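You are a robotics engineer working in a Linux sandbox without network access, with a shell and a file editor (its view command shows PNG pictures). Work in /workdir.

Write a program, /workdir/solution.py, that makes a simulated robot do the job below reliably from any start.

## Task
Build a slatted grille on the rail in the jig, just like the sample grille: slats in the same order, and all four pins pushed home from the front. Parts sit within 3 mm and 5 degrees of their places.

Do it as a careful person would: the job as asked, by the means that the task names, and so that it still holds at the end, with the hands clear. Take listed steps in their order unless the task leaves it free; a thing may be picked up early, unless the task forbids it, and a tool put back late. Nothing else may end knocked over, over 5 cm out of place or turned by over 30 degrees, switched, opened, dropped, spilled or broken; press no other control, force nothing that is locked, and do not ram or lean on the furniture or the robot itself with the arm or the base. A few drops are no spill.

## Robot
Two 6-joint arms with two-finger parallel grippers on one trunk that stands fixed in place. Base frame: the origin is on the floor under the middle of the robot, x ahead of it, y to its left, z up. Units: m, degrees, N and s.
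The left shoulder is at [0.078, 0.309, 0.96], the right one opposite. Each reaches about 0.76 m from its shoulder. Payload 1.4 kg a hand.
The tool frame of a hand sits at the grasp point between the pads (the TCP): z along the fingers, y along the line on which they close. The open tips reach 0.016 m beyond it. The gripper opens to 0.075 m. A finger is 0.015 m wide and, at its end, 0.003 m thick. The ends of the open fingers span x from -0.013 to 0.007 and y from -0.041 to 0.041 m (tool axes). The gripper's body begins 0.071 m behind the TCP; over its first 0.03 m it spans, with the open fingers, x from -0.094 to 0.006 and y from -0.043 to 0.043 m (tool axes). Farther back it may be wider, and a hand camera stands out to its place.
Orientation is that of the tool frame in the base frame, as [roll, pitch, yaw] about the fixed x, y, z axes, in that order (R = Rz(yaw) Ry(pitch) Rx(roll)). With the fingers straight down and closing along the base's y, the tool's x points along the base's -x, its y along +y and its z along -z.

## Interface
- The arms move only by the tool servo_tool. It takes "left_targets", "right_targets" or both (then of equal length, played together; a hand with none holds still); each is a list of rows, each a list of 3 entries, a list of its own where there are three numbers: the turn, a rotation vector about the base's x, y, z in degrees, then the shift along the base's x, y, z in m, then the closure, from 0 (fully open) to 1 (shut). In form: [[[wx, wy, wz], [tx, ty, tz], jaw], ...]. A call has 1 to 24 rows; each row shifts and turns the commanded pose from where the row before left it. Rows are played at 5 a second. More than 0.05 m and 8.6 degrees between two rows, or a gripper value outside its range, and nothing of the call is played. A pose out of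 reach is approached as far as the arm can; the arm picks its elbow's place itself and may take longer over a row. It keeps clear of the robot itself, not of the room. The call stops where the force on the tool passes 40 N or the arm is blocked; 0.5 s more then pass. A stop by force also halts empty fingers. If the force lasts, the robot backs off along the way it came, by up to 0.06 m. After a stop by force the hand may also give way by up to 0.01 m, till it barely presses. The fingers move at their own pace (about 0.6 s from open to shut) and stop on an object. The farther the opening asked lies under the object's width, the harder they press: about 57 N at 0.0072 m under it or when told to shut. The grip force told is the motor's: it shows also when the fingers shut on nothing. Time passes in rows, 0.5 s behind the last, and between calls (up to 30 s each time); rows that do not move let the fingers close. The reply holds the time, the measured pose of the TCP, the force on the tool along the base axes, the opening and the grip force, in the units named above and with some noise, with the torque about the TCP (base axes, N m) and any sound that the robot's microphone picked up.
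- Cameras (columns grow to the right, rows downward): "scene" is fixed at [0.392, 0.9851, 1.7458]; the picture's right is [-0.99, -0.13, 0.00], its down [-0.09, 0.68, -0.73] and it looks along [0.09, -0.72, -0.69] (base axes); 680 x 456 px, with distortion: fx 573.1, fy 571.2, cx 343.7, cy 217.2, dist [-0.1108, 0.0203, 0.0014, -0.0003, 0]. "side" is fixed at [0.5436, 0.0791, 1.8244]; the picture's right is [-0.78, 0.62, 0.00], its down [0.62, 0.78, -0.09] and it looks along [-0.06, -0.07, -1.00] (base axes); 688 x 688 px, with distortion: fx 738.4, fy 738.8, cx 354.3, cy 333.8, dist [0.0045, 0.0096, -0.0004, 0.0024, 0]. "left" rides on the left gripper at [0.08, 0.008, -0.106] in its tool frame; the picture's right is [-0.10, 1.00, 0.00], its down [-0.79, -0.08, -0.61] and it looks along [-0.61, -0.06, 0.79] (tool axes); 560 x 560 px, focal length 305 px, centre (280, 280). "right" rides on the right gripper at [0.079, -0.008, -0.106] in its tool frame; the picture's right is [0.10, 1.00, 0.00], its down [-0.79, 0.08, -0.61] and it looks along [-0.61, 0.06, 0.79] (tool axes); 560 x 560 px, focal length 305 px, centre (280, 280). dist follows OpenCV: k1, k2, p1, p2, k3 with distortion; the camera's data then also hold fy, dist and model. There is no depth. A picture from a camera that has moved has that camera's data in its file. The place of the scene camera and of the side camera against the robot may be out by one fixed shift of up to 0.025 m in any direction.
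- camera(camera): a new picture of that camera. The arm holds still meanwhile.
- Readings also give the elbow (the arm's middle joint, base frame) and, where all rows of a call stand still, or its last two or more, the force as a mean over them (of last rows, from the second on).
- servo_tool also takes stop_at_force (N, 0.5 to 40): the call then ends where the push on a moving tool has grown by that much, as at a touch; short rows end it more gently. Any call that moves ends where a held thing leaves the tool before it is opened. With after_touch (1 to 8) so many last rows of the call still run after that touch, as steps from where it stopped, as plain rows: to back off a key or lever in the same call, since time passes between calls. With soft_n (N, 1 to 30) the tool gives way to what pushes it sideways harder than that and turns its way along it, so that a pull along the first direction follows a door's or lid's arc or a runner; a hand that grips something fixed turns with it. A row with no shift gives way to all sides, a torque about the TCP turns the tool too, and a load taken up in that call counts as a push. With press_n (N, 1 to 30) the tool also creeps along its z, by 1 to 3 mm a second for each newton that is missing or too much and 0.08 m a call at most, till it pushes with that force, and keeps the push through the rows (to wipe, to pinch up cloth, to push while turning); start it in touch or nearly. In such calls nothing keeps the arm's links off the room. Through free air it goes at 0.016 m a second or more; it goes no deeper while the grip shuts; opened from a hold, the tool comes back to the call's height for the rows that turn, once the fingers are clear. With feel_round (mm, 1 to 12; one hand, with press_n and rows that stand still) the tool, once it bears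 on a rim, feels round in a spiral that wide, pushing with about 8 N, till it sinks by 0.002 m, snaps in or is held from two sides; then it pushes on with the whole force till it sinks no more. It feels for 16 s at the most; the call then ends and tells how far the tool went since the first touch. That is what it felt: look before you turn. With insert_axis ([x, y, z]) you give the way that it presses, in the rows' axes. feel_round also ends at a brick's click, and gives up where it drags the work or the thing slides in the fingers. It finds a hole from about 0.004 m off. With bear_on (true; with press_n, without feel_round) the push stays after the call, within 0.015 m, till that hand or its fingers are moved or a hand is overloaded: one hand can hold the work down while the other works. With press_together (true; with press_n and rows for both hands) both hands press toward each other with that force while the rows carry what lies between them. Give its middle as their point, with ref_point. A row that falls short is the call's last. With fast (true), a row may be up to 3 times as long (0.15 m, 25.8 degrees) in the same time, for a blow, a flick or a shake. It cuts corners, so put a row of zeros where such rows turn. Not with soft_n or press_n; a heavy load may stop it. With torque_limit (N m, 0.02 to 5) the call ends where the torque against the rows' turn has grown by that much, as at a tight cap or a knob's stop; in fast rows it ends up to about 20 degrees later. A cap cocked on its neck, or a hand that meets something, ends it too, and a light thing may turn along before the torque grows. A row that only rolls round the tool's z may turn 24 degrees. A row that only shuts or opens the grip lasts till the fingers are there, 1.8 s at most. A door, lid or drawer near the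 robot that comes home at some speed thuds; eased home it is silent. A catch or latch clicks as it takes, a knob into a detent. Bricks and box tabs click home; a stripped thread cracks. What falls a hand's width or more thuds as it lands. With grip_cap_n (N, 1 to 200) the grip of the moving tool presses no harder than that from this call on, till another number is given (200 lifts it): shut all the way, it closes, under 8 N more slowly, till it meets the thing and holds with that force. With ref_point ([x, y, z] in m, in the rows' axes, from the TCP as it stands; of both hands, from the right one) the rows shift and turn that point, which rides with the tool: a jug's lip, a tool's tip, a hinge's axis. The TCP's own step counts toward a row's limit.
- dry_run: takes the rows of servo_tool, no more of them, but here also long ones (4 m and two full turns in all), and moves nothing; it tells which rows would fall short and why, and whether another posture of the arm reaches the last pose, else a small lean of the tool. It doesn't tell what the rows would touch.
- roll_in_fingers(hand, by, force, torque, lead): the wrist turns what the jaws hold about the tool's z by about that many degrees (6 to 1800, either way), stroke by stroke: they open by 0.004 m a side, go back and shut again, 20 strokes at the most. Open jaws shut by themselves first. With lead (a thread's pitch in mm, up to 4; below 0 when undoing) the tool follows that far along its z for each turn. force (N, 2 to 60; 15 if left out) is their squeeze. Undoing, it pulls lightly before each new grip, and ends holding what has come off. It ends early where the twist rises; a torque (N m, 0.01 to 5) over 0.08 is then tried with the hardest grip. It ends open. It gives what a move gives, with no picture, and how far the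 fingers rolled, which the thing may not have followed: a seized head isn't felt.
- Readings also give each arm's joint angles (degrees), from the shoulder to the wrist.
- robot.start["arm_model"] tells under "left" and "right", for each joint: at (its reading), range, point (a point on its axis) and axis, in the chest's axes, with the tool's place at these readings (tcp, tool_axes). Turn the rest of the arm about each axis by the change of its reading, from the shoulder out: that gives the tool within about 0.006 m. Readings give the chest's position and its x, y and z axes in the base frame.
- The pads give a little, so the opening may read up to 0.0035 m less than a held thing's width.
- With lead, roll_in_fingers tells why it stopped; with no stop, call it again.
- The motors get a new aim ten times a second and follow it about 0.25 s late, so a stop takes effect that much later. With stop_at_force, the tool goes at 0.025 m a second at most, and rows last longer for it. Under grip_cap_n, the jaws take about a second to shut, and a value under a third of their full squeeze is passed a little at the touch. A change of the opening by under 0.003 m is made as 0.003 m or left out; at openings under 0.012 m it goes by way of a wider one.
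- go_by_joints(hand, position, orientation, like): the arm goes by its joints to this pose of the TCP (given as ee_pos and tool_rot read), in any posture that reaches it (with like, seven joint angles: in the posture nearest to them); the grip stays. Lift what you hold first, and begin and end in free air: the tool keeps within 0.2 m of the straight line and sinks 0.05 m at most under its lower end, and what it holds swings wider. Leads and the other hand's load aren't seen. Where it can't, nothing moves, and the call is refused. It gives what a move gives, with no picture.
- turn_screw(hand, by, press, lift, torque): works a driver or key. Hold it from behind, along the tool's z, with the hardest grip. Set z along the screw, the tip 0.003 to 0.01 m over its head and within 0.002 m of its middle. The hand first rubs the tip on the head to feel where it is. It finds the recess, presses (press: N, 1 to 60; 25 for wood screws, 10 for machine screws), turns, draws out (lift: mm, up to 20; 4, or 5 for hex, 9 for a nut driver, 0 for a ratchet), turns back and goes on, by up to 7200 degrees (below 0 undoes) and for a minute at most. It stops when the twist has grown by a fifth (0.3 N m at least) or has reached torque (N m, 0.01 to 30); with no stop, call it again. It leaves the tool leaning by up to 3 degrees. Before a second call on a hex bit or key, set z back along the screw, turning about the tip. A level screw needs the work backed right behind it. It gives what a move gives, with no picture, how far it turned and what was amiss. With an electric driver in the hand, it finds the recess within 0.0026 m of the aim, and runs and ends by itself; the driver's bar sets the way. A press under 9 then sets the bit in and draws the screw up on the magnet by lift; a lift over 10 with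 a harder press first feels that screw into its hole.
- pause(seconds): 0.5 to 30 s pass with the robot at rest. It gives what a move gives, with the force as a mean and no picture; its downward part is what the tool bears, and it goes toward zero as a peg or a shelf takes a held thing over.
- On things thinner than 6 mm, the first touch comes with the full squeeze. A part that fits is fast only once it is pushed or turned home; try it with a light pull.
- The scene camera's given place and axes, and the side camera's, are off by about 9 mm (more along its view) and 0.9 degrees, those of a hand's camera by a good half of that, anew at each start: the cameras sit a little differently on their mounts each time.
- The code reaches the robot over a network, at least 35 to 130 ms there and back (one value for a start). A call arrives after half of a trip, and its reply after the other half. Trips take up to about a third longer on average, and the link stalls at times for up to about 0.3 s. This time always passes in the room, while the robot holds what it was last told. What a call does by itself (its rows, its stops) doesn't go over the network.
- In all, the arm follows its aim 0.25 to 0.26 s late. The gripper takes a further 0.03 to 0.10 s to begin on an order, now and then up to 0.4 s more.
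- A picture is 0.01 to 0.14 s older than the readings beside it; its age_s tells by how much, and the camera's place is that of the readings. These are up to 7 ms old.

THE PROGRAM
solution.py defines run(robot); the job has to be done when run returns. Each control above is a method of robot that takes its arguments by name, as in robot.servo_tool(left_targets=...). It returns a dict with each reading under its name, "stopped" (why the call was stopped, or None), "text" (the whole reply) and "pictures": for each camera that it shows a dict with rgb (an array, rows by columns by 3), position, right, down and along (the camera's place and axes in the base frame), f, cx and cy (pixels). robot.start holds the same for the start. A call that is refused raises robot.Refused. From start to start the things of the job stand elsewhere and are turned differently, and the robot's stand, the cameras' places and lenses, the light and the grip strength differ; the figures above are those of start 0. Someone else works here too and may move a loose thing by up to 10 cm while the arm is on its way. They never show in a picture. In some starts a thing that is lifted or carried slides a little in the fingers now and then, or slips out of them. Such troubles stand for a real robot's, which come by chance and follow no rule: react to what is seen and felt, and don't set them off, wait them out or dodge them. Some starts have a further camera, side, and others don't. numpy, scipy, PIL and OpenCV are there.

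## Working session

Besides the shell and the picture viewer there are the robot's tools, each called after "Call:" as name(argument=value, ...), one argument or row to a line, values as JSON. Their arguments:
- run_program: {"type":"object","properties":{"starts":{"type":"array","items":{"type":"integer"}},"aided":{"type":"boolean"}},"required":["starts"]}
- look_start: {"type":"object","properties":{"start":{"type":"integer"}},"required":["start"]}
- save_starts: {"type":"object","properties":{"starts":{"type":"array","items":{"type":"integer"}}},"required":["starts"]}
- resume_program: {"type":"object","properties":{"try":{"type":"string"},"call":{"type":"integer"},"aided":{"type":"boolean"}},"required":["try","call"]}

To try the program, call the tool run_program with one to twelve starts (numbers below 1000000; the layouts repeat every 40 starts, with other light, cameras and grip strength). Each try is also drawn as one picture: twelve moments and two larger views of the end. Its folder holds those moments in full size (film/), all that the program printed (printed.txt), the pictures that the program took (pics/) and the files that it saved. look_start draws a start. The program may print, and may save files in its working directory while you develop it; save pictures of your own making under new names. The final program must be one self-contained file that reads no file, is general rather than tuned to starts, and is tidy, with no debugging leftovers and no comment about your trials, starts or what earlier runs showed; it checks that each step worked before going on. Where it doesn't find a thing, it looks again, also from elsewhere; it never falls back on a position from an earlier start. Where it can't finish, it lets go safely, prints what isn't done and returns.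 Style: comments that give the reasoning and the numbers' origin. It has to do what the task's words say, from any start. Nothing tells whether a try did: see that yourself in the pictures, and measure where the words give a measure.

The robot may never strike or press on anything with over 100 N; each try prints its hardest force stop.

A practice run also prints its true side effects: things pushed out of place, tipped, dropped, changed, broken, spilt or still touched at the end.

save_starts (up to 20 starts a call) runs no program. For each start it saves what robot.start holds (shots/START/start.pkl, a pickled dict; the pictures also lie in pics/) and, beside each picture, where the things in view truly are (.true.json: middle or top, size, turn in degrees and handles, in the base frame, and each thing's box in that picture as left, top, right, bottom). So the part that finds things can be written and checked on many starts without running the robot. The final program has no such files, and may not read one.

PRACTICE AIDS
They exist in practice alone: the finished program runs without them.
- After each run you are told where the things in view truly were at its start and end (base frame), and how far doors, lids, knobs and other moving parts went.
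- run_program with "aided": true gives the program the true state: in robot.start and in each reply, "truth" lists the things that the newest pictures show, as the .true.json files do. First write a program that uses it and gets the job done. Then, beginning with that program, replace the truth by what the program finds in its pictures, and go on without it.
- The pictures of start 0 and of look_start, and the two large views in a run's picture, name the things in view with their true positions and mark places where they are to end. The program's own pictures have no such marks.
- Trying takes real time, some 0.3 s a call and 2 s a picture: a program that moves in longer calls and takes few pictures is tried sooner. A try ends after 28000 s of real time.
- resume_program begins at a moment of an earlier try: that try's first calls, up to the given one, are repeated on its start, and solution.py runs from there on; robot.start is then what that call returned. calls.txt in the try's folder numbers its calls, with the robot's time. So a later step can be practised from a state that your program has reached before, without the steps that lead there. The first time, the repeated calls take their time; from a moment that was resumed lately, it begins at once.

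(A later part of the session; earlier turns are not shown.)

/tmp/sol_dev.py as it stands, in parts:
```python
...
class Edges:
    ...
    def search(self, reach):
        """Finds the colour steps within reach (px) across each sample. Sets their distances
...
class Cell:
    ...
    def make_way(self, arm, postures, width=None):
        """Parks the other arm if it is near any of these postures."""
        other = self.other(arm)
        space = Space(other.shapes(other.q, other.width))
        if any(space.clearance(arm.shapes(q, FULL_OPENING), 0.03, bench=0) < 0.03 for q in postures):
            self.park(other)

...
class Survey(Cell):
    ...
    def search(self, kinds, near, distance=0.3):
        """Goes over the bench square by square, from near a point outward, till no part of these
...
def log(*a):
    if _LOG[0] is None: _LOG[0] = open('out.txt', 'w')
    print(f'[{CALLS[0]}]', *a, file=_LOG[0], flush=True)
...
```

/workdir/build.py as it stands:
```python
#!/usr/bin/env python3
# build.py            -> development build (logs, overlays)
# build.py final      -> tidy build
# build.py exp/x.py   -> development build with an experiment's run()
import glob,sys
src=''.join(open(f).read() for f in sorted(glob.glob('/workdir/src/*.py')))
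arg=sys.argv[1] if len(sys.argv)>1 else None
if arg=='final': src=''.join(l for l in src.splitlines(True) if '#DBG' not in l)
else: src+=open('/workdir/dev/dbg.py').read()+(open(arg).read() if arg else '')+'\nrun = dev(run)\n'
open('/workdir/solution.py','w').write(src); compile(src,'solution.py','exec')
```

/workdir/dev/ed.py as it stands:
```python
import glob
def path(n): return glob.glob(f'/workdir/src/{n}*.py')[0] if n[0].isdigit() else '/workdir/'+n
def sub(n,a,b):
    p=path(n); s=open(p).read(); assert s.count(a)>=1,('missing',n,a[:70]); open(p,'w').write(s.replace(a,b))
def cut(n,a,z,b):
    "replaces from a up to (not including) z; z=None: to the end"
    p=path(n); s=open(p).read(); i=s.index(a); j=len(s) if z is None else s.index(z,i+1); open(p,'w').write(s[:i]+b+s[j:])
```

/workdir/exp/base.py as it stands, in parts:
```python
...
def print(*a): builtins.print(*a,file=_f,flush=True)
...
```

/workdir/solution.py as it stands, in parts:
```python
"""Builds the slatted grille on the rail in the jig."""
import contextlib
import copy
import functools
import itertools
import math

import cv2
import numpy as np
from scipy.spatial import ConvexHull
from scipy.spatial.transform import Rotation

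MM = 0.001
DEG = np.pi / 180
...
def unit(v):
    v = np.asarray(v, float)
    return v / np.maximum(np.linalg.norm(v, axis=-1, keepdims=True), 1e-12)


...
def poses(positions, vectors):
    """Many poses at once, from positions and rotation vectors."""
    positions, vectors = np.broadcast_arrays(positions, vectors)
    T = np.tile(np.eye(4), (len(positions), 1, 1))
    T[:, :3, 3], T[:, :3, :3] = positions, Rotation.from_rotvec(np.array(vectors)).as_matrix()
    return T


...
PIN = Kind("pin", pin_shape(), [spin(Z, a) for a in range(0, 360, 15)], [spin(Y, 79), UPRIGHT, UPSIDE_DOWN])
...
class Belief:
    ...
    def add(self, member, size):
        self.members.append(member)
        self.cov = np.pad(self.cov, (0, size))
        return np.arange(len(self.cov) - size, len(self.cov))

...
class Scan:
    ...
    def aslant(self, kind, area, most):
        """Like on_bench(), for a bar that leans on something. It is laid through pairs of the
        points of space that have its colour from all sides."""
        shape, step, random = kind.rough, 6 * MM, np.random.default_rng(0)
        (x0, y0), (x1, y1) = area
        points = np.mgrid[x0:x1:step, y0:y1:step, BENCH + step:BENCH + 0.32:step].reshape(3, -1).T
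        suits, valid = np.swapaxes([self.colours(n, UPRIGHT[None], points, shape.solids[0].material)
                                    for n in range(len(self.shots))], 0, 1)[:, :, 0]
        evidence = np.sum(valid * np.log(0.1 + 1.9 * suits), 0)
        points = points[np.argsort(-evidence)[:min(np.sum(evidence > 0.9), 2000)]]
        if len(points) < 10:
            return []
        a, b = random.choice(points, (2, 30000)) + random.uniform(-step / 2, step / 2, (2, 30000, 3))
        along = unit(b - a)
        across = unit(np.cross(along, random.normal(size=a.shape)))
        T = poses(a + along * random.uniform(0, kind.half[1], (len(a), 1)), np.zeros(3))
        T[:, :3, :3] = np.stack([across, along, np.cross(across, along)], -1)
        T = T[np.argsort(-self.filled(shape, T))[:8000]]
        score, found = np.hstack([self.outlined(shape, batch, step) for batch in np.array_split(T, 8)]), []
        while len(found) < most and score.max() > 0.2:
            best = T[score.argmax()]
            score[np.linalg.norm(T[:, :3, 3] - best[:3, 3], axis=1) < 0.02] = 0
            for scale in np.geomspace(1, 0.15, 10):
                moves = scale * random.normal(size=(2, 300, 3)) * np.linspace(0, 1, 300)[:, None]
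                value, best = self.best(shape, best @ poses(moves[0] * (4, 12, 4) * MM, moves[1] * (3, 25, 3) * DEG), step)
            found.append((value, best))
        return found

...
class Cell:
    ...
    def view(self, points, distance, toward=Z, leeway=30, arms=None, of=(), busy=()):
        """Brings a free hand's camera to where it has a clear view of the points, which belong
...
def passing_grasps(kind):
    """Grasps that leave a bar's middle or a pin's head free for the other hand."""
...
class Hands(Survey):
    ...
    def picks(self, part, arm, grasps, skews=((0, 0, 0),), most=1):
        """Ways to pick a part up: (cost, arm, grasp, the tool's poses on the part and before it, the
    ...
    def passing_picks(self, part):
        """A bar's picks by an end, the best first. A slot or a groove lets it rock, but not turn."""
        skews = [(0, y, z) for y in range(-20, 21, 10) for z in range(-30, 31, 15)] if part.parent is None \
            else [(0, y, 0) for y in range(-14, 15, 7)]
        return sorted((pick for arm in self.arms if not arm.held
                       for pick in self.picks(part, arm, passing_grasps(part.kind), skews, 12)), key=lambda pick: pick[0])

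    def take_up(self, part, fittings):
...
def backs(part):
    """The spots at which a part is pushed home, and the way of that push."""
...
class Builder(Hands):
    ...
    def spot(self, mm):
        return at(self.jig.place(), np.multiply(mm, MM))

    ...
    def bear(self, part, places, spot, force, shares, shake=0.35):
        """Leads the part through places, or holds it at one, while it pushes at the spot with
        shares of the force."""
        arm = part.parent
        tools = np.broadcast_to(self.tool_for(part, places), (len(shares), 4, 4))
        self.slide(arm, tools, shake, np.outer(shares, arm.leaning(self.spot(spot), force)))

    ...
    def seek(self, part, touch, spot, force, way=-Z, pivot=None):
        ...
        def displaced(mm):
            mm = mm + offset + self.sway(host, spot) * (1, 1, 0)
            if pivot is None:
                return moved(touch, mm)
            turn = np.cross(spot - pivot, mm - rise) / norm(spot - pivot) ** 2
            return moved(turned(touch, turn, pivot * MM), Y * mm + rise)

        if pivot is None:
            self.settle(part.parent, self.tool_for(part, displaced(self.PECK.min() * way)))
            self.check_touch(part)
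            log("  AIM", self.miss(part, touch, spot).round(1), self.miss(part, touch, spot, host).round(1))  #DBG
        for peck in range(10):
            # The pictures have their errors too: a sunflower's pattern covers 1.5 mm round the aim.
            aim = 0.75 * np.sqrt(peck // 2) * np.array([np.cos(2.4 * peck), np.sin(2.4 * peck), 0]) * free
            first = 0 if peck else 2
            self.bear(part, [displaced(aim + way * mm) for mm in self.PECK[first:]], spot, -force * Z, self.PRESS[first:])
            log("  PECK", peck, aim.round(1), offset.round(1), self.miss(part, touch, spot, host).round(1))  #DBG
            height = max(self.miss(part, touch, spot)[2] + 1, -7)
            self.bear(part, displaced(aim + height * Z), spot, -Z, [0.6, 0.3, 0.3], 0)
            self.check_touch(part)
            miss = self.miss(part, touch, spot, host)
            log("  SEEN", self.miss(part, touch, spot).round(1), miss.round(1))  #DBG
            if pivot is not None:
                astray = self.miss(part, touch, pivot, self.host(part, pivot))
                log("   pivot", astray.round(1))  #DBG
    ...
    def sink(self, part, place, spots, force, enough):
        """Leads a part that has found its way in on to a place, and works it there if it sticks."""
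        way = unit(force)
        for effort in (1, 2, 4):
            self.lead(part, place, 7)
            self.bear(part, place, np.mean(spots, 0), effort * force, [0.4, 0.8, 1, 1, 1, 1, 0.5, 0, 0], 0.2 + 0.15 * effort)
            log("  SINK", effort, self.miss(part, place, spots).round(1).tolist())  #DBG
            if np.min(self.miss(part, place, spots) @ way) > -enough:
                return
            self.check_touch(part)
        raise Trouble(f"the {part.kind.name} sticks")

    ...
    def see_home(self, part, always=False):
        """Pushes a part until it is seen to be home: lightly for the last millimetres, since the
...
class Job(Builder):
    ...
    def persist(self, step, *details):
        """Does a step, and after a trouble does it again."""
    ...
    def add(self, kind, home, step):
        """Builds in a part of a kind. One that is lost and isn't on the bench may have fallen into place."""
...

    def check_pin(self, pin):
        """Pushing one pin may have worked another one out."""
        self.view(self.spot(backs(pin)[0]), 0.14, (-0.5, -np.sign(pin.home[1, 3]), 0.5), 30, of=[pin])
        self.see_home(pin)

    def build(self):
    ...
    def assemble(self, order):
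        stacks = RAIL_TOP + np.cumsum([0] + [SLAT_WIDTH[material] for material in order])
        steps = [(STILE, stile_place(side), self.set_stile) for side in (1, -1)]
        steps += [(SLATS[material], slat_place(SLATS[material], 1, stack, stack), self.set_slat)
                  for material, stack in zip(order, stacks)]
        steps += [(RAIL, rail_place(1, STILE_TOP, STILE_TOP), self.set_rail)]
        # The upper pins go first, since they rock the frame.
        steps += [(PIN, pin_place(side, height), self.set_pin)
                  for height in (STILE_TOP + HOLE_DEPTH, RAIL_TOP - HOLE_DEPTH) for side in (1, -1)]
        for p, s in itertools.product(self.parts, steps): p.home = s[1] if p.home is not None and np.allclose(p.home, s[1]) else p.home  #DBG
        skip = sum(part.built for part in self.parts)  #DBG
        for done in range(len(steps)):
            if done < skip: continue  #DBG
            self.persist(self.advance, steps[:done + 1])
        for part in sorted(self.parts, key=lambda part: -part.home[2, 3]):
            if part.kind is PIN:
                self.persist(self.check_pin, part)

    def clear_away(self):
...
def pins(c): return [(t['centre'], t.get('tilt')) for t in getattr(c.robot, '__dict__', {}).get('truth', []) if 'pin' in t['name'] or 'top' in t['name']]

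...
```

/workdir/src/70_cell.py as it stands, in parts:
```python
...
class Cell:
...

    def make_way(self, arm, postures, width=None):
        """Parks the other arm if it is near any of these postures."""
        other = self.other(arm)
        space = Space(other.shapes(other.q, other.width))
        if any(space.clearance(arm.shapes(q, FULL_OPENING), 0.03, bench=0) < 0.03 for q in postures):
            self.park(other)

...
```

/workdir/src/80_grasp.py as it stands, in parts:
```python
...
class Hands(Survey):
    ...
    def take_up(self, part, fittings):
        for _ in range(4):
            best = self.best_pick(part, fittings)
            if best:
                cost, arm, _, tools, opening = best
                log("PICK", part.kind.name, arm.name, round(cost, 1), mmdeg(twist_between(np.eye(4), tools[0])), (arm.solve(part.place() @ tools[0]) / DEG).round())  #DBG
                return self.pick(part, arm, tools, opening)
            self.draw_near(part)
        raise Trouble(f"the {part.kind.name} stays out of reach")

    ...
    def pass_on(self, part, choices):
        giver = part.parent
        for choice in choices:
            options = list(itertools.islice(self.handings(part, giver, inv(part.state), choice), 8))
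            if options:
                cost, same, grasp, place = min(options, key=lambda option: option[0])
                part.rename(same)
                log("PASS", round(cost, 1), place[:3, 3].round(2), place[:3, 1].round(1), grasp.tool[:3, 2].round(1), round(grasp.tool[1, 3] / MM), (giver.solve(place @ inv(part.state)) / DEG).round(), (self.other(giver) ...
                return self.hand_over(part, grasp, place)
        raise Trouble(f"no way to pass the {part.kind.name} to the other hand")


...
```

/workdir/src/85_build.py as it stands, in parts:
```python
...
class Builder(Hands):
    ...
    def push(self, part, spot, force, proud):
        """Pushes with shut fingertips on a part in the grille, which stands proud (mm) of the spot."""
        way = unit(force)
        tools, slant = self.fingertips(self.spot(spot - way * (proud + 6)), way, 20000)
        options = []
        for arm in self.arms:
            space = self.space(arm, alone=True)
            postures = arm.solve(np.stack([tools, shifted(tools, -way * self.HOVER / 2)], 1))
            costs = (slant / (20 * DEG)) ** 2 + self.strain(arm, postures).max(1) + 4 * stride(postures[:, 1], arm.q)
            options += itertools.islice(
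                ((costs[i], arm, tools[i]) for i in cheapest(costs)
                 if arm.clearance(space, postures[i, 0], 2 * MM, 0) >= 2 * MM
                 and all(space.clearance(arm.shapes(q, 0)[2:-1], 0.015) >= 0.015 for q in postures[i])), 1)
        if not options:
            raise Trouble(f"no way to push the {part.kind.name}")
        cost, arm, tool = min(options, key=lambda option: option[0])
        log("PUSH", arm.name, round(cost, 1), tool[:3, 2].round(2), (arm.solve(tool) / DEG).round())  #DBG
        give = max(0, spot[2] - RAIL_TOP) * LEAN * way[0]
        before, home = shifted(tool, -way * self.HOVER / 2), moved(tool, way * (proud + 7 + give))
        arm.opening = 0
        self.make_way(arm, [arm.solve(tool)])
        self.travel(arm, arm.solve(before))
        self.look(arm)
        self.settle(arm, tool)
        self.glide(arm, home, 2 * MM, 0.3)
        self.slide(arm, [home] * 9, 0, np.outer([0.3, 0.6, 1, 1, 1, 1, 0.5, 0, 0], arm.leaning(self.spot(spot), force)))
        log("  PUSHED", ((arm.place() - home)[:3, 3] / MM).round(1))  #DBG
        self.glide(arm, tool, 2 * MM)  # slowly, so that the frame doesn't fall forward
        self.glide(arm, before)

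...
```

```bash
cd /workdir; ./lg 043_start291 150 | awk -F'[][]' '$2>=386 && $2<=500' | head -60; echo; ./lg 043_start299 150 | awk -F'[][]' '$2>=862 && $2<=1010' | head -50
```

```text
[387]   AIM [0.3 4.8 6.1] [1.4 3.2 6.3]
[388]   PECK 0 [0. 0. 0.] [0. 0. 0.] [ 0.6 -0.5 -0.9]
[391]   SEEN [-0.5  0.1 -1. ] [ 0.6 -0.7 -0.9]
[392]   PECK 1 [-0.  0.  0.] [-0.3  0.   0. ] [ 0.1 -0.  -1. ]
[395]   SEEN [-1.2  0.  -0.9] [ 0.3 -0.9 -0.8]
[396]   PECK 2 [ 0.1 -0.   0. ] [-0.5  0.   0. ] [ 0.2 -1.1 -0.9]
[399]   SEEN [-0.9 -0.6 -0.7] [ 0.3 -1.3 -0.8]
[400]   PECK 3 [0.5 0.  0. ] [-0.6  0.   0. ] [ 0.3  0.4 -1. ]
[403]   SEEN [-1.2 -0.4 -0.5] [ 0.1 -1.3 -0.6]
[404]   PECK 4 [-1. -0.  0.] [-0.4  0.   0. ] [-1.5 -0.3 -1.1]
[407]   SEEN [-1.7 -0.7 -0.7] [-0.7 -1.9 -0.8]
[408]   PECK 5 [ 0.9 -0.   0. ] [-0.6  0.   0. ] [ 0.5 -0.9 -1.2]
[411]   SEEN [-1.3 -0.9 -0.9] [-0.2 -2.  -1. ]
[412]   PECK 6 [-0.3  0.   0. ] [-0.  0.  0.] [ 0.2 -0.8 -1.4]
[415]   SEEN [-1.5 -0.4 -1. ] [-0.  -1.1 -1.1]
[416]   PECK 7 [-0.6 -0.   0. ] [-0.2  0.   0. ] [-0.4 -1.7 -1.2]
[419]   SEEN [-1.5 -1.3 -1. ] [-0.6 -2.5 -0.9]
[420]   PECK 8 [1.4 0.  0. ] [-0.2  0.   0. ] [ 1.6 -1.4 -1.1]
[423]   SEEN [-0.8 -0.5 -1. ] [ 0.  -1.4 -1.1]
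[424]   PECK 9 [-1.4  0.   0. ] [0.5 0.  0. ] [-1.  -1.5 -1.7]
[427]   SEEN [-2.  -1.7 -0.7] [-0.3 -2.3 -0.7]
[427] TROUBLE the beech slat didn't go in advance>add>set_slat>seek
[429] HELD right -1 3.5
[433]   confirm beech slat 0.85 0.92 [ 3.1 -2.4  0.   0.2 -0.  -3. ]
[433] DOUBT white slat 0.43
[433] TROUBLE no free way for the left arm undisturbed>proud>view>travel
[442] DOUBT white slat 0.43
[444]   confirm white slat 0.6 0.6 [0.3 0.1 0.1 0.7 2.  2. ]
[444]   PROUD white slat 0.61 [[0.0, 0.0, -0.2], [-0.1, 0.0, -0.6]]
[452] PICK beech slat left 3.6 [ 12.3  -2.8   0.1  59.8 -82.3 -82.3] [-59. -27.  46.  56.   1.   7.]
[455]   confirm beech slat 0.0 0.13 [  0.5   4.3 -10.9   0.6   1.4   0.1]
[455] TROUBLE the beech slat is not where it was take_up>pick>hover_over>lose
[459] PICK beech slat right 3.7 [-11.9  -2.8   0.   59.8  82.3  82.3] [  3. -54. 107.  48.  17.  62.]
[465] HELD right -1 3.3
[479]   AIM [0.1 4.6 7.3] [-0.5  4.   7.4]
[480]   PECK 0 [0. 0. 0.] [0. 0. 0.] [-0.4  0.8 -9.4]
[483]   SEEN [ 1.   0.6 -7.6] [ 0.7  0.3 -7.6]
[486]   PECK 0 [0. 0. 0.] [0. 0. 0.] [ -1.    0.4 -15.3]
[489]   SEEN [ 1.2  0.9 -8.4] [ 0.6  0.2 -8.7]
[489]    pivot [-0.3 -1.3 -0.4]
[492]   SINK 1 [[0.3, 0.6, -0.9], [0.5, 0.6, -0.8]]
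[498]   PROUD beech slat 0.98 [[0.5, 0.1, -0.7], [0.8, 0.1, -0.7]]
[498] SET beech slat
[498] PICK white slat right 0.8 [   0.7   45.    13.6  127.3 -127.3   -0. ] [  7. -61. 108.  42.  -0. -83.]

[866] HELD left 0 1.8
[876]   AIM [-4.9  1.6 -0.9] [-4.9  1.6 -0.9]
[883]   RUB 0 [ 5.5 -1.7 -0. ] [ 5.5 -1.7 -0. ] [ 5.6  0.1 -0.5]
[887]   SURPRISE 0.87 [0.95]
[887]   RUB 1 [11.9 -1.5  0.8] [11.9 -1.5  0.8] [11.9 -0.6  0.6]
[887] TROUBLE out of the left arm's reach thread>lead>glide>slide
[889] HELD left 0 3.4
[897]   AIM [-4.8  1.6 -1.1] [-4.8  1.6 -1.1]
[902]   RUB 0 [5.2 1.  0.5] [5.2 1.  0.5] [5.2 0.8 0.1]
[906]   RUB 1 [12.  -0.1  0.8] [12.  -0.1  0.8] [12.  -0.2  0.2]
[913]   confirm pin 0.63 0.61 [-0.4  0.2 -0.6  5.7  1.8  0.1]
[913]   PROUD pin 0.67 [[-0.1, -0.6, -0.2]]
[916]   confirm pin 0.64 0.63 [-0.   0.3 -0.5  2.4 -1.   0.2]
[916]   PROUD pin 0.68 [[2.3, 1.5, -0.5]]
[918]   confirm pin 0.6 0.69 [-0.2 -0.1  1.2  4.5  0.6  0.1]
[918]   PROUD pin 0.63 [[-5.4, -0.7, -1.0]]
[918] TROUBLE the pin is not where it was leave>see_home>proud>lose
```

```bash
cd /workdir; python3 - <<'EOF'
import glob,re,collections,numpy as np
A=collections.defaultdict(list); low=collections.Counter(); T=collections.Counter()
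for f in sorted(glob.glob('/workdir/runs/0[34][346]_*/out.txt')):
    if '/044_' in f: continue
    for l in open(f):
        m=re.search(r'PROUD (\D+) ([\d.]+) ',l)
        if m:
            A[m[1].split()[-1]].append(float(m[2]))
            if m[1]=='pin' and float(m[2])<=.68: low[f[14:26]]+=1
        m=re.search(r'TROUBLE (.*) \S+>(\w+>\w+)$',l.strip())
        if m and f[14:17] in('036','043'): T[re.sub(r'(beech|white|walnut) |left |right ','',m[1])+' @'+m[2]]+=1
for k,v in A.items(): print(k,len(v),np.percentile(v,[1,3,5,10,25,50,90]).round(2))
print(low)
for k,v in T.most_common(): print(v,k)
EOF
cat src/30_arm.py | sed -n '1,75p'
```

```text
stile 106 [0.09 0.32 0.84 0.86 0.9  0.93 0.96]
slat 504 [0.63 0.77 0.81 0.88 0.94 0.96 0.99]
rail 43 [0.85 0.87 0.88 0.91 0.95 0.96 0.98]
pin 572 [0.46 0.57 0.65 0.75 0.86 0.91 0.97]
Counter({'036_start247': 8, '033_start129': 4, '043_start299': 3, '033_start175': 2, '033_start184': 2, '034_start228': 2, '043_start294': 2, '033_start126': 1, '033_start148': 1, '033_start163': 1, '033_start174': 1, '033_start181': 1, '034_start200': 1, '034_start203': 1, '034_start207': 1, '034_start209': 1, '034_start211': 1, '034_start229': 1, '036_start241': 1, '036_start258': 1, '036_start264': 1, '043_start283': 1})
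9 no way to pick up the slat @take_up>draw_near
6 the top rail stays out of reach @fetch>take_up
5 the pin is not where it was @proud>lose
5 the stile is not where it was @hover_over>lose
4 the stile is not where it was @play>lose
3 the slat is not where it was @hover_over>lose
3 no way to pick up the top rail @take_up>draw_near
2 the pin didn't go in @set_pin>thread
2 the top rail is not where it was @pick>lose
1 the stile is not where it was @proud>lose
1 the slat sticks @set_slat>sink
1 the hand missed the pin @pass_on>hand_over
1 the pin is not where it was @hover_over>lose
1 no way to pick up the pin @take_up>draw_near
1 the pin is not where it was @play>lose
1 the slat didn't go in @set_slat>seek
1 no free way for the arm @view>travel
1 out of the arm's reach @glide>slide
1 the hand met something @draw_near>settle
1 no place to look from @bring>view


# ----------------------------------------------------------------------------
# The arms: their shapes, their kinematics, and how they differ from their readings
# ----------------------------------------------------------------------------

TIP = np.array([(6.5, 0, 14.1), (-5.5, 0, 14.1)]) * MM  # the corners of a fingertip
PAD = 9 * MM * Z                                        # the middle of what it grips with


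def finger_shape(side):
    """A finger in the tool frame of the shut hand: a wedge with its flat back to the camera.
    The outline of that back, (y, z) below, was measured in the pictures of both hands."""
    outline = [(1.4, 14.1), (6.1, -14.3), (21.4, -50.8), (23.1, -62)]
    far = [-5.5, -31.5, -82, -97]
    shape = Shape()
    for (y0, z0), (y1, z1), x0, x1 in zip(outline, outline[1:], far, far[1:]):
        shape.hull([(x, side * w, z) for y, z, back in ((y0, z0, x0), (y1, z1, x1))
                    for x in (6.5, back) for w in (0, y)], ROBOT)
        if z1 > -60:
            shape.line((6.5, side * y0, z0), (6.5, side * y1, z1), X, side * Y, ROBOT)
    return shape.bulk((7, -96), (-side * 38, side * 24), (-62, -76), ROBOT).done()


def palm_shape():
    """The gripper's plate and motors, and the camera on its rod, in the tool frame."""
    shape = Shape().bulk((7, -96), 48, (-69, -98), ROBOT)
    return shape.hull([(x - 44, y, z) for x, y in ring(33, 8) for z in (-98, -200)], ROBOT).done()


FINGERS = {side: finger_shape(side) for side in (1, -1)}
PALM = palm_shape()
LENS = Shape().bulk((64, 106), 26, (-94, -138), ROBOT).bulk((-20, 70), 14, (-106, -126), ROBOT).done()
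WRIST = Shape().bulk((-35, 40), 44, 38, ROBOT).bulk((10, 108), 35, (25, 85), ROBOT).done()
FOREARM, UPPER_ARM = (Shape().hull([(x, y, z) for y, z in ring(46, 8) for x in (start, 285)], ROBOT).done()
                      for start in (-45, 30))
FULL_OPENING = 75 * MM


def chain(root, lengths, q):
    """The six link frames. Each link runs along its x; all angles zero is stretched out ahead.
    The joints turn about z (shoulder), three times y, z (wrist) and x (roll)."""
    frames, T = [], root
    for axis, length, angle in zip("zyyyzx", (0, *lengths, 0), q):
        c, s = math.cos(angle), math.sin(angle)
        if axis == "y":
            step = [[c, 0, s, length], [0, 1, 0, 0], [-s, 0, c, 0], [0, 0, 0, 1]]
        elif axis == "z":
            step = [[c, -s, 0, length], [s, c, 0, 0], [0, 0, 1, 0], [0, 0, 0, 1]]
        else:
            step = [[1, 0, 0, length], [0, c, -s, 0], [0, s, c, 0], [0, 0, 0, 1]]
        T = T @ np.array(step)
        frames.append(T)
    return frames


def unchain(root, lengths, last):
    """The angles that put the last link at the given pose(s). Within the joints' ranges there
    is one answer; out of reach, the elbow comes out straight."""
    T = inv(root) @ last
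    x, y, z = np.moveaxis(T[..., :3, 3], -1, 0)
    swing = np.arctan2(y, x)
    c, s = np.cos(swing)[..., None], np.sin(swing)[..., None]
    ahead, aside = c * T[..., 0, :3] + s * T[..., 1, :3], c * T[..., 1, :3] - s * T[..., 0, :3]
    pitch = np.arctan2(-T[..., 2, 0], ahead[..., 0])
    offset, upper, fore, wrist = lengths
    out, down = np.hypot(x, y) - offset - wrist * np.cos(pitch), -z - wrist * np.sin(pitch)
    elbow = np.arccos(np.clip((out ** 2 + down ** 2 - upper ** 2 - fore ** 2) / (2 * upper * fore), -1, 1))
    lift = np.arctan2(down, out) - np.arctan2(fore * np.sin(elbow), upper + fore * np.cos(elbow))
    return np.stack([swing, lift, elbow, pitch - lift - elbow, np.arcsin(np.clip(aside[..., 0], -1, 1)),
                     np.arctan2(-aside[..., 2], aside[..., 1])], -1)


class Arm:
    """Joint angles q are always those of the readings; poses are the true ones unless they are
```

```bash
cd /workdir; sed -n '74,125p' src/30_arm.py; echo ...; sed -n '/    def solve(self, tool)/,$p' src/30_arm.py; cat src/60_space.py; ./build.py final; wc solution.py; awk 'length>120{print FNR": "length}' solution.py | tr '\n' ' '; python3 -m pyflakes solution.py 2>&1 | head; grep -n "log(\|checkpoint\|traceback\|debug\|\.raw\|self.order" solution.py | grep -v "np.log"
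```

```text
class Arm:
    """Joint angles q are always those of the readings; poses are the true ones unless they are
    called read. The difference is a table of errors, which the pictures keep improving."""

    OFFSET, SAG, FLOP, WANDER, PLAY, ROOT, MOUNT, JITTER = range(8)
    # What to expect of each row before the first picture, from calibrations of these arms.
    SPREAD = np.array([
        np.array([.5, .8, .8, 2.5, 2.5, 2.5]) * DEG,      # each joint's zero
        np.array([0, .015, .015, .1, .25, .3]) * DEG,     # its give per N m of gravity
        np.array([0, 0, 0, .05, .06, .06]) * DEG,         # its backlash, as gravity takes that up
        np.array([.03, .03, .03, .05, .05, .05]) * DEG,   # what is left, changing with the posture
        np.array([.13, .02, .02, .05, .05, .06]) * DEG,   # loose backlash, changing with any move
        np.r_[[6 * MM] * 3, [0.4 * DEG] * 3],             # where the arm is bolted on
        np.r_[4 * MM, 4 * MM, 7 * MM, [0.45 * DEG] * 3],  # the camera on its mount
        np.array([.25, .25, .25, 0, 0, .3]) * MM])        # each picture's own shift; last, the opening
    USUAL = np.zeros_like(SPREAD)
    USUAL[[SAG, FLOP, ROOT]] = np.array([[0, .042, .03, .38, .55, .2], [0, 0, 0, .13, .1, .08],
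                                         [0, 0, 0, 0, -0.9, 0]]) * DEG
    SURPRISE = np.array([.4, .4, .4, .8, .8, .8]) * DEG  # what is left at the worst
    EASY = np.array([0, -50, 80, 20, 0, 0]) * DEG       # the middle of the working postures
    STIFFNESS = np.array([80, 80, 80, 10, 10, 10])      # N m per radian, from the force readings
    LEVERS = np.array([0.6, 0.6, 0.45, 0.25, 0.2, 0.13])  # most that the hand moves per radian, m

    def __init__(self, name, start, belief):
        self.name, self.side = name, 1 if name == "left" else -1
        model = start["arm_model"][name]
        used = np.any(model["axis"], axis=1)
        axes, points = np.array(model["axis"])[used], np.add(model["point"], start["chest position"])[used]
        tool = from_axes(np.add(model["tcp"], start["chest position"]), model["tool_axes"])
        wrist = points[4] + axes[4] * np.dot(points[5] - points[4], axes[4])
        self.root = pose([*points[0, :2], points[1, 2]])
        self.lengths = np.linalg.norm(np.diff([self.root[:3, 3], *points[1:4], wrist], axis=0), axis=1)
        self.flange = spin(Y, 90) @ pose(-at(inv(tool), wrist))
        self.q = self.angles(tool)
        signs = np.sign(np.sum(self.axes(chain(self.root, self.lengths, self.q)) * axes, 1))
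        travel = (np.array(model["range"]) - np.array(model["at"])[:, None])[used] * DEG
        self.low, self.high = np.sort(self.q[:, None] + signs[:, None] * travel).T
        self.low[2] = 24 * DEG  # with the elbow straighter, the hand strays from its readings
        self.parked = np.array([self.side * 15, -115, 95, 75, 0, 0]) * DEG  # drawn back, high and aside
        self.command = self.first = self.read_pose(start)
        self.mount = inv(self.first) @ camera_pose(start["pictures"][name])
        self.sums = 0.1 * np.eye(3, 5)  # the normal equations of take_picture()
        self.width = self.opening = start[name + "_gripper_width"]
        self.held = None
        # How far the joints settle from their commands here, and how far those lie beyond, to push.
        self.droop = self.lean = np.zeros(6)
        self.belief = belief
        self.index = belief.add(self, self.SPREAD.size).reshape(self.SPREAD.shape)
        self.forget()

    def forget(self):
        self.state, self.sighted = self.USUAL.copy(), False
...
    def solve(self, tool):
        """The angles for true pose(s) of the tool; see room() for whether they can be reached."""
        q = true = unchain(*self.build(), tool @ inv(self.flange))
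        for _ in range(3):
            q = true - self.error(q)
        return q

    def room(self, q):
        """The least angle left to a joint's end, by the readings or in truth."""
        true = q + self.error(q)
        return np.minimum(np.minimum(q, true) - self.low, self.high - np.maximum(q, true)).min(-1)

    def lens(self):
        """The camera's true pose in the tool frame."""
        return nudged(self.mount, self.state[self.MOUNT]) @ pose(self.state[self.JITTER, :3])

    def derivative(self, size):
        """The tool's twist by each unknown of the belief."""
        frames = self.frames(self.q)
        back = inv(frames[-1] @ self.flange)
        frames = [back @ T for T in frames]
        axes = self.axes(frames)
        joints = np.c_[np.cross([T[:3, 3] for T in frames], axes), axes].T
        own = np.zeros((6,) + self.state.shape)
        own[:, :5] = joints[:, None] * self.factors(self.q)
        own[:, self.ROOT] = adjoint(back @ self.build()[0])
        full = np.zeros((6, size))
        full[:, self.index] = own
        return full

    corrected = staticmethod(np.add)

    def take(self, reply):
        self.moved_to(self.read_pose(reply))
        self.width = reply[self.name + "_gripper_width"]

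    def take_picture(self, data):
        """The camera's place is a newer reading than the last reply's. But the replies are off it by a
        fixed shift and turn in the base frame, which the mount took in at the first pose; those are fitted."""
        read, last = camera_pose(data) @ inv(self.mount), self.as_read(self.q)
        effect = read[:3, :3] @ self.first[:3, :3].T - np.eye(3)
        self.sums = self.sums + effect.T @ np.c_[effect, (read - last)[:3, 3], rotvec(read[:3, :3] @ last[:3, :3].T)]
        shift, turn = np.transpose(effect @ np.linalg.solve(self.sums[:, :3], self.sums[:, 3:]))
        self.moved_to(pose(read[:3, 3] - shift, rot(-turn) @ read[:3, :3]))

    def moved_to(self, read):
        """Takes a new reading. What the error table doesn't model fades with the way gone."""
        q = self.angles(read)
        way = np.abs(q - self.q).max() / DEG
        for row, keep in ((self.WANDER, np.exp(-way / 40)), (self.PLAY, np.exp(-way)), (self.JITTER, 0)):
            self.state[row] *= keep
            self.belief.loosen(self.index[row], np.diag((1 - keep ** 2) * self.SPREAD[row] ** 2), keep)
        self.q = q

    def shapes(self, q, width):
        """From the fingers back to the upper arm."""
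        frames = self.frames(q)
        return hand_shapes(frames[-1] @ self.flange, width) \
            + [(WRIST, frames[3]), (FOREARM, frames[2]), (UPPER_ARM, frames[1])]

    def clearance(self, space, q, enough, width=None):
        """The arm's least gap to a space and to its own upper arm. Without a width for the
        fingers, the hand is taken as it is, with what it holds."""
        *shapes, (_, upper) = self.shapes(q, self.width if width is None else width)
        tool = shapes[2][1]
        if width is None and self.held:
            shapes.append((self.held.shape, tool @ self.held.state))
        return space.clearance(shapes, min(enough, UPPER_ARM.solids[0].distance(LENS.corners, inv(upper) @ tool)))


def hand_shapes(tool, width):
    return [(FINGERS[side], tool @ pose(Y * side * width / 2)) for side in (1, -1)] \
        + [(PALM, tool), (LENS, tool)]


def camera_pose(data):
    return from_axes(data["position"], [data["right"], data["down"], data["along"]])


# ----------------------------------------------------------------------------
# Free space and paths through it
# ----------------------------------------------------------------------------

class Space:
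    """The bench and a scene of shapes to keep clear of."""

    def __init__(self, scene):
        self.solids = [(solid, inv(T)) for shape, T in scene for solid in shape.solids]
        corners = [at(T, solid.corners) for shape, T in scene for solid in shape.solids]
        self.low = np.reshape([points.min(0) for points in corners], (-1, 3))
        self.high = np.reshape([points.max(0) for points in corners], (-1, 3))

    def near(self, points, reach):
        return np.flatnonzero(np.maximum(self.low - points.max(0), points.min(0) - self.high).max(1) < reach)

    def clearance(self, shapes, enough, bench=BENCH):
        """The least gap to the shapes, up to enough."""
        least = enough
        for shape, T in shapes:
            corners = at(T, shape.corners)
            least = min(least, corners[:, 2].min() - bench)
            for solid in shape.solids if len(self.near(corners, least)) else ():
                for i in self.near(at(T, solid.corners), least):
                    other, back = self.solids[i]
                    relative = back @ T
                    least = min(least, other.distance(solid.probes, relative),
                                solid.distance(other.probes, inv(relative)))
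            if least < -5 * MM:
                break
        return least


class Route:
    """A path for one arm in joint space: straight if that is free, else by two random trees
    that grow toward each other (RRT-Connect), shortened afterwards."""

    MARGIN = 16 * MM  # the moving arm strays from its path by up to a centimetre

    def __init__(self, arm, space, start, goal, front, random):
        self.arm, self.space, self.front, self.random = arm, space, front, random
        self.ends = [(q, self.gap(q)) for q in (start, goal)]
        self.growth = 0.08

    def gap(self, q):
        """What the hand holds also stays behind the bench's front, so that it can't fall to the floor."""
        arm = self.arm
        inside = (arm.place(q) @ arm.held.state)[0, 3] - self.front if arm.held else np.inf
        return arm.clearance(self.space, q, min(inside, 60 * MM))

    def spare(self, q):
        """Ends may lie closer to things than the margin; it grows with the way from them."""
        return self.gap(q) - min(self.MARGIN, *(gap - 2 * MM + self.growth * stride(q, end) for end, gap in self.ends))

    def advance(self, a, b):
        """The share of the straight way from a to b that is free."""
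        done = share = 0.0
        while done < 1:
            spare = self.spare(a + share * (b - a))
            if spare < 0:
                break
            done, share = share, min(1.0, share + (spare + 8 * MM) / (stride(a, b) + 1e-9))
        return done

    def find(self):
        """The shorter of two paths, or None. Trees that don't meet soon seldom do, so they
        are begun afresh, with less margin near the ends."""
        (start, _), (goal, _) = self.ends
        if self.advance(start, goal) == 1:
            return [start, goal]
        paths = itertools.islice(filter(None, (self.grow(start, goal) for _ in range(20))), 2)
        return min(map(self.shorten, paths), key=lambda path: stride(np.diff(path, axis=0), 0).sum(), default=None)

    def grow(self, start, goal):
        trees = [[[start]], [[goal]]]  # each a list of paths from its root
        for attempt in range(150):
            aim = start + ramp(self.random.random(), 0.2, 0.8) * (goal - start) + (0, -0.2, -0.1, 0, 0, 0) \
                + self.random.normal(size=6) * self.random.uniform(0.03, 0.2) / np.maximum(Arm.LEVERS, 0.3)
            aim = np.clip(aim, self.arm.low + 0.2, self.arm.high - 0.2)
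            halves = []
            for tree in trees[::(-1) ** attempt]:
                path = min(tree, key=lambda path: stride(path[-1], aim))
                share = self.advance(path[-1], aim)
                aim = path[-1] + (share if share == 1 else 0.7 * share) * (aim - path[-1])
                halves.append(path + [aim])
                if stride(path[-1], aim) > 5 * MM:
                    tree.append(halves[-1])
            if share == 1:
                first, second = halves[::(-1) ** attempt]
                return first + second[-2::-1]
        self.growth *= 0.8
        return None

    def shorten(self, path):
        for _ in range(30):
            marks = np.r_[0, np.cumsum(stride(np.diff(path, axis=0), 0))]
            cuts = np.sort(np.clip(self.random.uniform(-0.15, 1.15, 2), 0, 1)) * marks[-1]
            a, b = np.transpose([np.interp(cuts, marks, angles) for angles in np.transpose(path)])
            if np.any((marks > cuts[0]) & (marks < cuts[1])) and self.advance(a, b) == 1:
                path = [*np.compress(marks < cuts[0], path, 0), a, b, *np.compress(marks > cuts[1], path, 0)]
        return path


def stride(a, b):
    """The most that the hand moves between two postures."""
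    return np.abs(a - b) @ Arm.LEVERS
  2733  18241 144316 solution.py
1147: 123 2215: 122 2425: 122 2476: 125 
python3.13: No module named pyflakes
616:        """Ratios of the channels hardly change with the light. In the plane of log(R/G) and
617:        log(G/B), beech and walnut lie at about 35 degrees and the fixtures' pine at 65."""
```

```bash
cd /workdir; grep -l Traceback runs/0{33,34,35,36,43,44}_*/out.txt; cat > /tmp/e.py <<'EOF'
from ed import *
sub('85', '''    def check_pin(self, pin):
        """Pushing one pin may have worked another one out."""
        self.view(self.spot(backs(pin)[0]), 0.14, (-0.5, -np.sign(pin.home[1, 3]), 0.5), 30, of=[pin])
        self.see_home(pin)
''', '''    def check_pin(self, kind, home, step):
        """Pushing one pin may have worked another one out."""
        self.view(self.spot(home[:3, 3] / MM - 9 * X), 0.14, (-0.5, -np.sign(home[1, 3]), 0.5), 30,
                  of=[part for part in self.parts if part.kind is kind])
        self.add(kind, home, step)
''')
sub('85', '''        for part in sorted(self.parts, key=lambda part: -part.home[2, 3]):
            if part.kind is PIN:
                self.persist(self.check_pin, part)
''', '''        for step in steps[-4:]:
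            self.persist(self.check_pin, *step)
''')
sub('55', '''                value, best = self.best(shape, best @ poses(moves[0] * (4, 12, 4) * MM, moves[1] * (3, 25, 3) * DEG), step)
''', '''                tries = best @ poses(moves[0] * (4, 12, 4) * MM, moves[1] * (3, 25, 3) * DEG)
                value, best = self.best(shape, tries, step)
''')
sub('80', '''        return sorted((pick for arm in self.arms if not arm.held
                       for pick in self.picks(part, arm, passing_grasps(part.kind), skews, 12)), key=lambda pick: pick[0])
''', '''        picks = [pick for arm in self.arms if not arm.held
                 for pick in self.picks(part, arm, passing_grasps(part.kind), skews, 12)]
        return sorted(picks, key=lambda pick: pick[0])
''')
sub('85', '''            self.bear(part, [displaced(aim + way * mm) for mm in self.PECK[first:]], spot, -force * Z, self.PRESS[first:])
''', '''            places = [displaced(aim + way * mm) for mm in self.PECK[first:]]
            self.bear(part, places, spot, -force * Z, self.PRESS[first:])
''')
sub('85', '''            self.bear(part, place, np.mean(spots, 0), effort * force, [0.4, 0.8, 1, 1, 1, 1, 0.5, 0, 0], 0.2 + 0.15 * effort)
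''', '''            self.bear(part, place, np.mean(spots, 0), effort * force, shares, 0.2 + 0.15 * effort)
''')
sub('85', '''        way = unit(force)
        for effort in (1, 2, 4):''', '''        way, shares = unit(force), [0.4, 0.8, 1, 1, 1, 1, 0.5, 0, 0]
        for effort in (1, 2, 4):''')
sub('00', '''"""Builds the slatted grille on the rail in the jig."""
''', '''"""Builds the slatted grille on the rail in the jig.

The arms' readings are off by millimetres and degrees, while the joints of the grille leave about one
millimetre. So all is measured with the two hand cameras: the edges of known shapes are fitted to each
picture, and one Kalman filter learns from that both where the things are and how the arms err.

The job goes: find the fixtures, read the order of the sample's slats, and take stock of the parts; then
build in the two stiles, the eleven slats, the top rail and the four pins. One hand leads each part in
while the other one's camera watches. Each step is checked in a picture, and done again if it went wrong.
"""
''')
EOF
PYTHONPATH=dev:/tmp:. python3 /tmp/e.py; ./build.py final; awk 'length>120{print FNR": "length}' solution.py
cat > dev/unused.py <<'EOF'
import ast,collections,builtins
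src=open('/workdir/solution.py').read(); t=ast.parse(src)
loads=collections.Counter(n.id for n in ast.walk(t) if isinstance(n,ast.Name) and isinstance(n.ctx,ast.Load))
attrs=collections.Counter(n.attr for n in ast.walk(t) if isinstance(n,ast.Attribute) and isinstance(n.ctx,ast.Load))
stored={n.id for n in ast.walk(t) if isinstance(n,ast.Name) and not isinstance(n.ctx,ast.Load)}|{n.name for n in ast.walk(t) if isinstance(n,(ast.FunctionDef,ast.ClassDef))}|{n.arg for n in ast.walk(t) if isinstance(n,ast.arg)}|{a.asname or a.name for n in ast.walk(t) if isinstance(n,(ast.Import,ast.ImportFrom)) for a in n.names}|{n.name for n in ast.walk(t) if isinstance(n,ast.ExceptHandler)}
print('undefined',[k for k in loads if k not in stored and not hasattr(builtins,k)])
print('never used',[k for k in stored if k and not loads[k] and not attrs[k]])
print('attrs never read',{n.attr for n in ast.walk(t) if isinstance(n,ast.Attribute) and isinstance(n.ctx,ast.Store) and not attrs[n.attr]})
for f in ast.walk(t):
    if isinstance(f,ast.FunctionDef):
        L={n.id for n in ast.walk(f) if isinstance(n,ast.Name) and isinstance(n.ctx,ast.Load)}
        u={n.id for n in ast.walk(f) if isinstance(n,ast.Name) and isinstance(n.ctx,ast.Store)}|{a.arg for a in f.args.args}
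        u-=L|{'_','self'}
        if u: print(f.name,u)
EOF
python3 dev/unused.py
```

```text
undefined []
never used ['_', 'OFFSET', 'run']
attrs never read set()
make_way {'width'}
take_up {'cost'}
pass_on {'cost'}
push {'cost'}
```

```bash
cd /workdir; grep -n "make_way(" src/*.py | cut -c1-120; cat > /tmp/e.py <<'EOF'
from ed import *
sub('70', 'def make_way(self, arm, postures, width=None):', 'def make_way(self, arm, postures):')
sub('80', 'cost, arm, _, tools, opening = best', '_, arm, _, tools, opening = best')
sub('80', 'log("PICK", part.kind.name, arm.name, round(cost, 1),', 'log("PICK", part.kind.name, arm.name, round(best[0], 1),')
sub('80', 'cost, same, grasp, place = min(options, key=lambda option: option[0])', '_, same, grasp, place = min(options, key=lambda option: option[0])')
sub('80', 'log("PASS", round(cost, 1),', 'log("PASS", round(_, 1),')
sub('85', 'cost, arm, tool = min(options, key=lambda option: option[0])', '_, arm, tool = min(options, key=lambda option: option[0])')
sub('85', 'log("PUSH", arm.name, round(cost, 1),', 'log("PUSH", arm.name, round(_, 1),')
EOF
PYTHONPATH=dev:/tmp:. python3 /tmp/e.py; ./build.py final; python3 dev/unused.py; ./build.py; rm -rf src_045; cp -r src src_045; du -sh runs; df -h /workdir | tail -1
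```

```text
src/70_cell.py:132:    def make_way(self, arm, postures, width=None):
src/80_grasp.py:232:        self.make_way(arm, [arm.solve(part.place() @ tool)])
src/85_build.py:101:            self.make_way(arm, postures)
src/85_build.py:293:        self.make_way(arm, [arm.solve(tool)])
undefined []
never used ['_', 'run', 'OFFSET']
attrs never read set()
3.7G	runs
/dev/vda        252G  5.5G   76G   7% /
```

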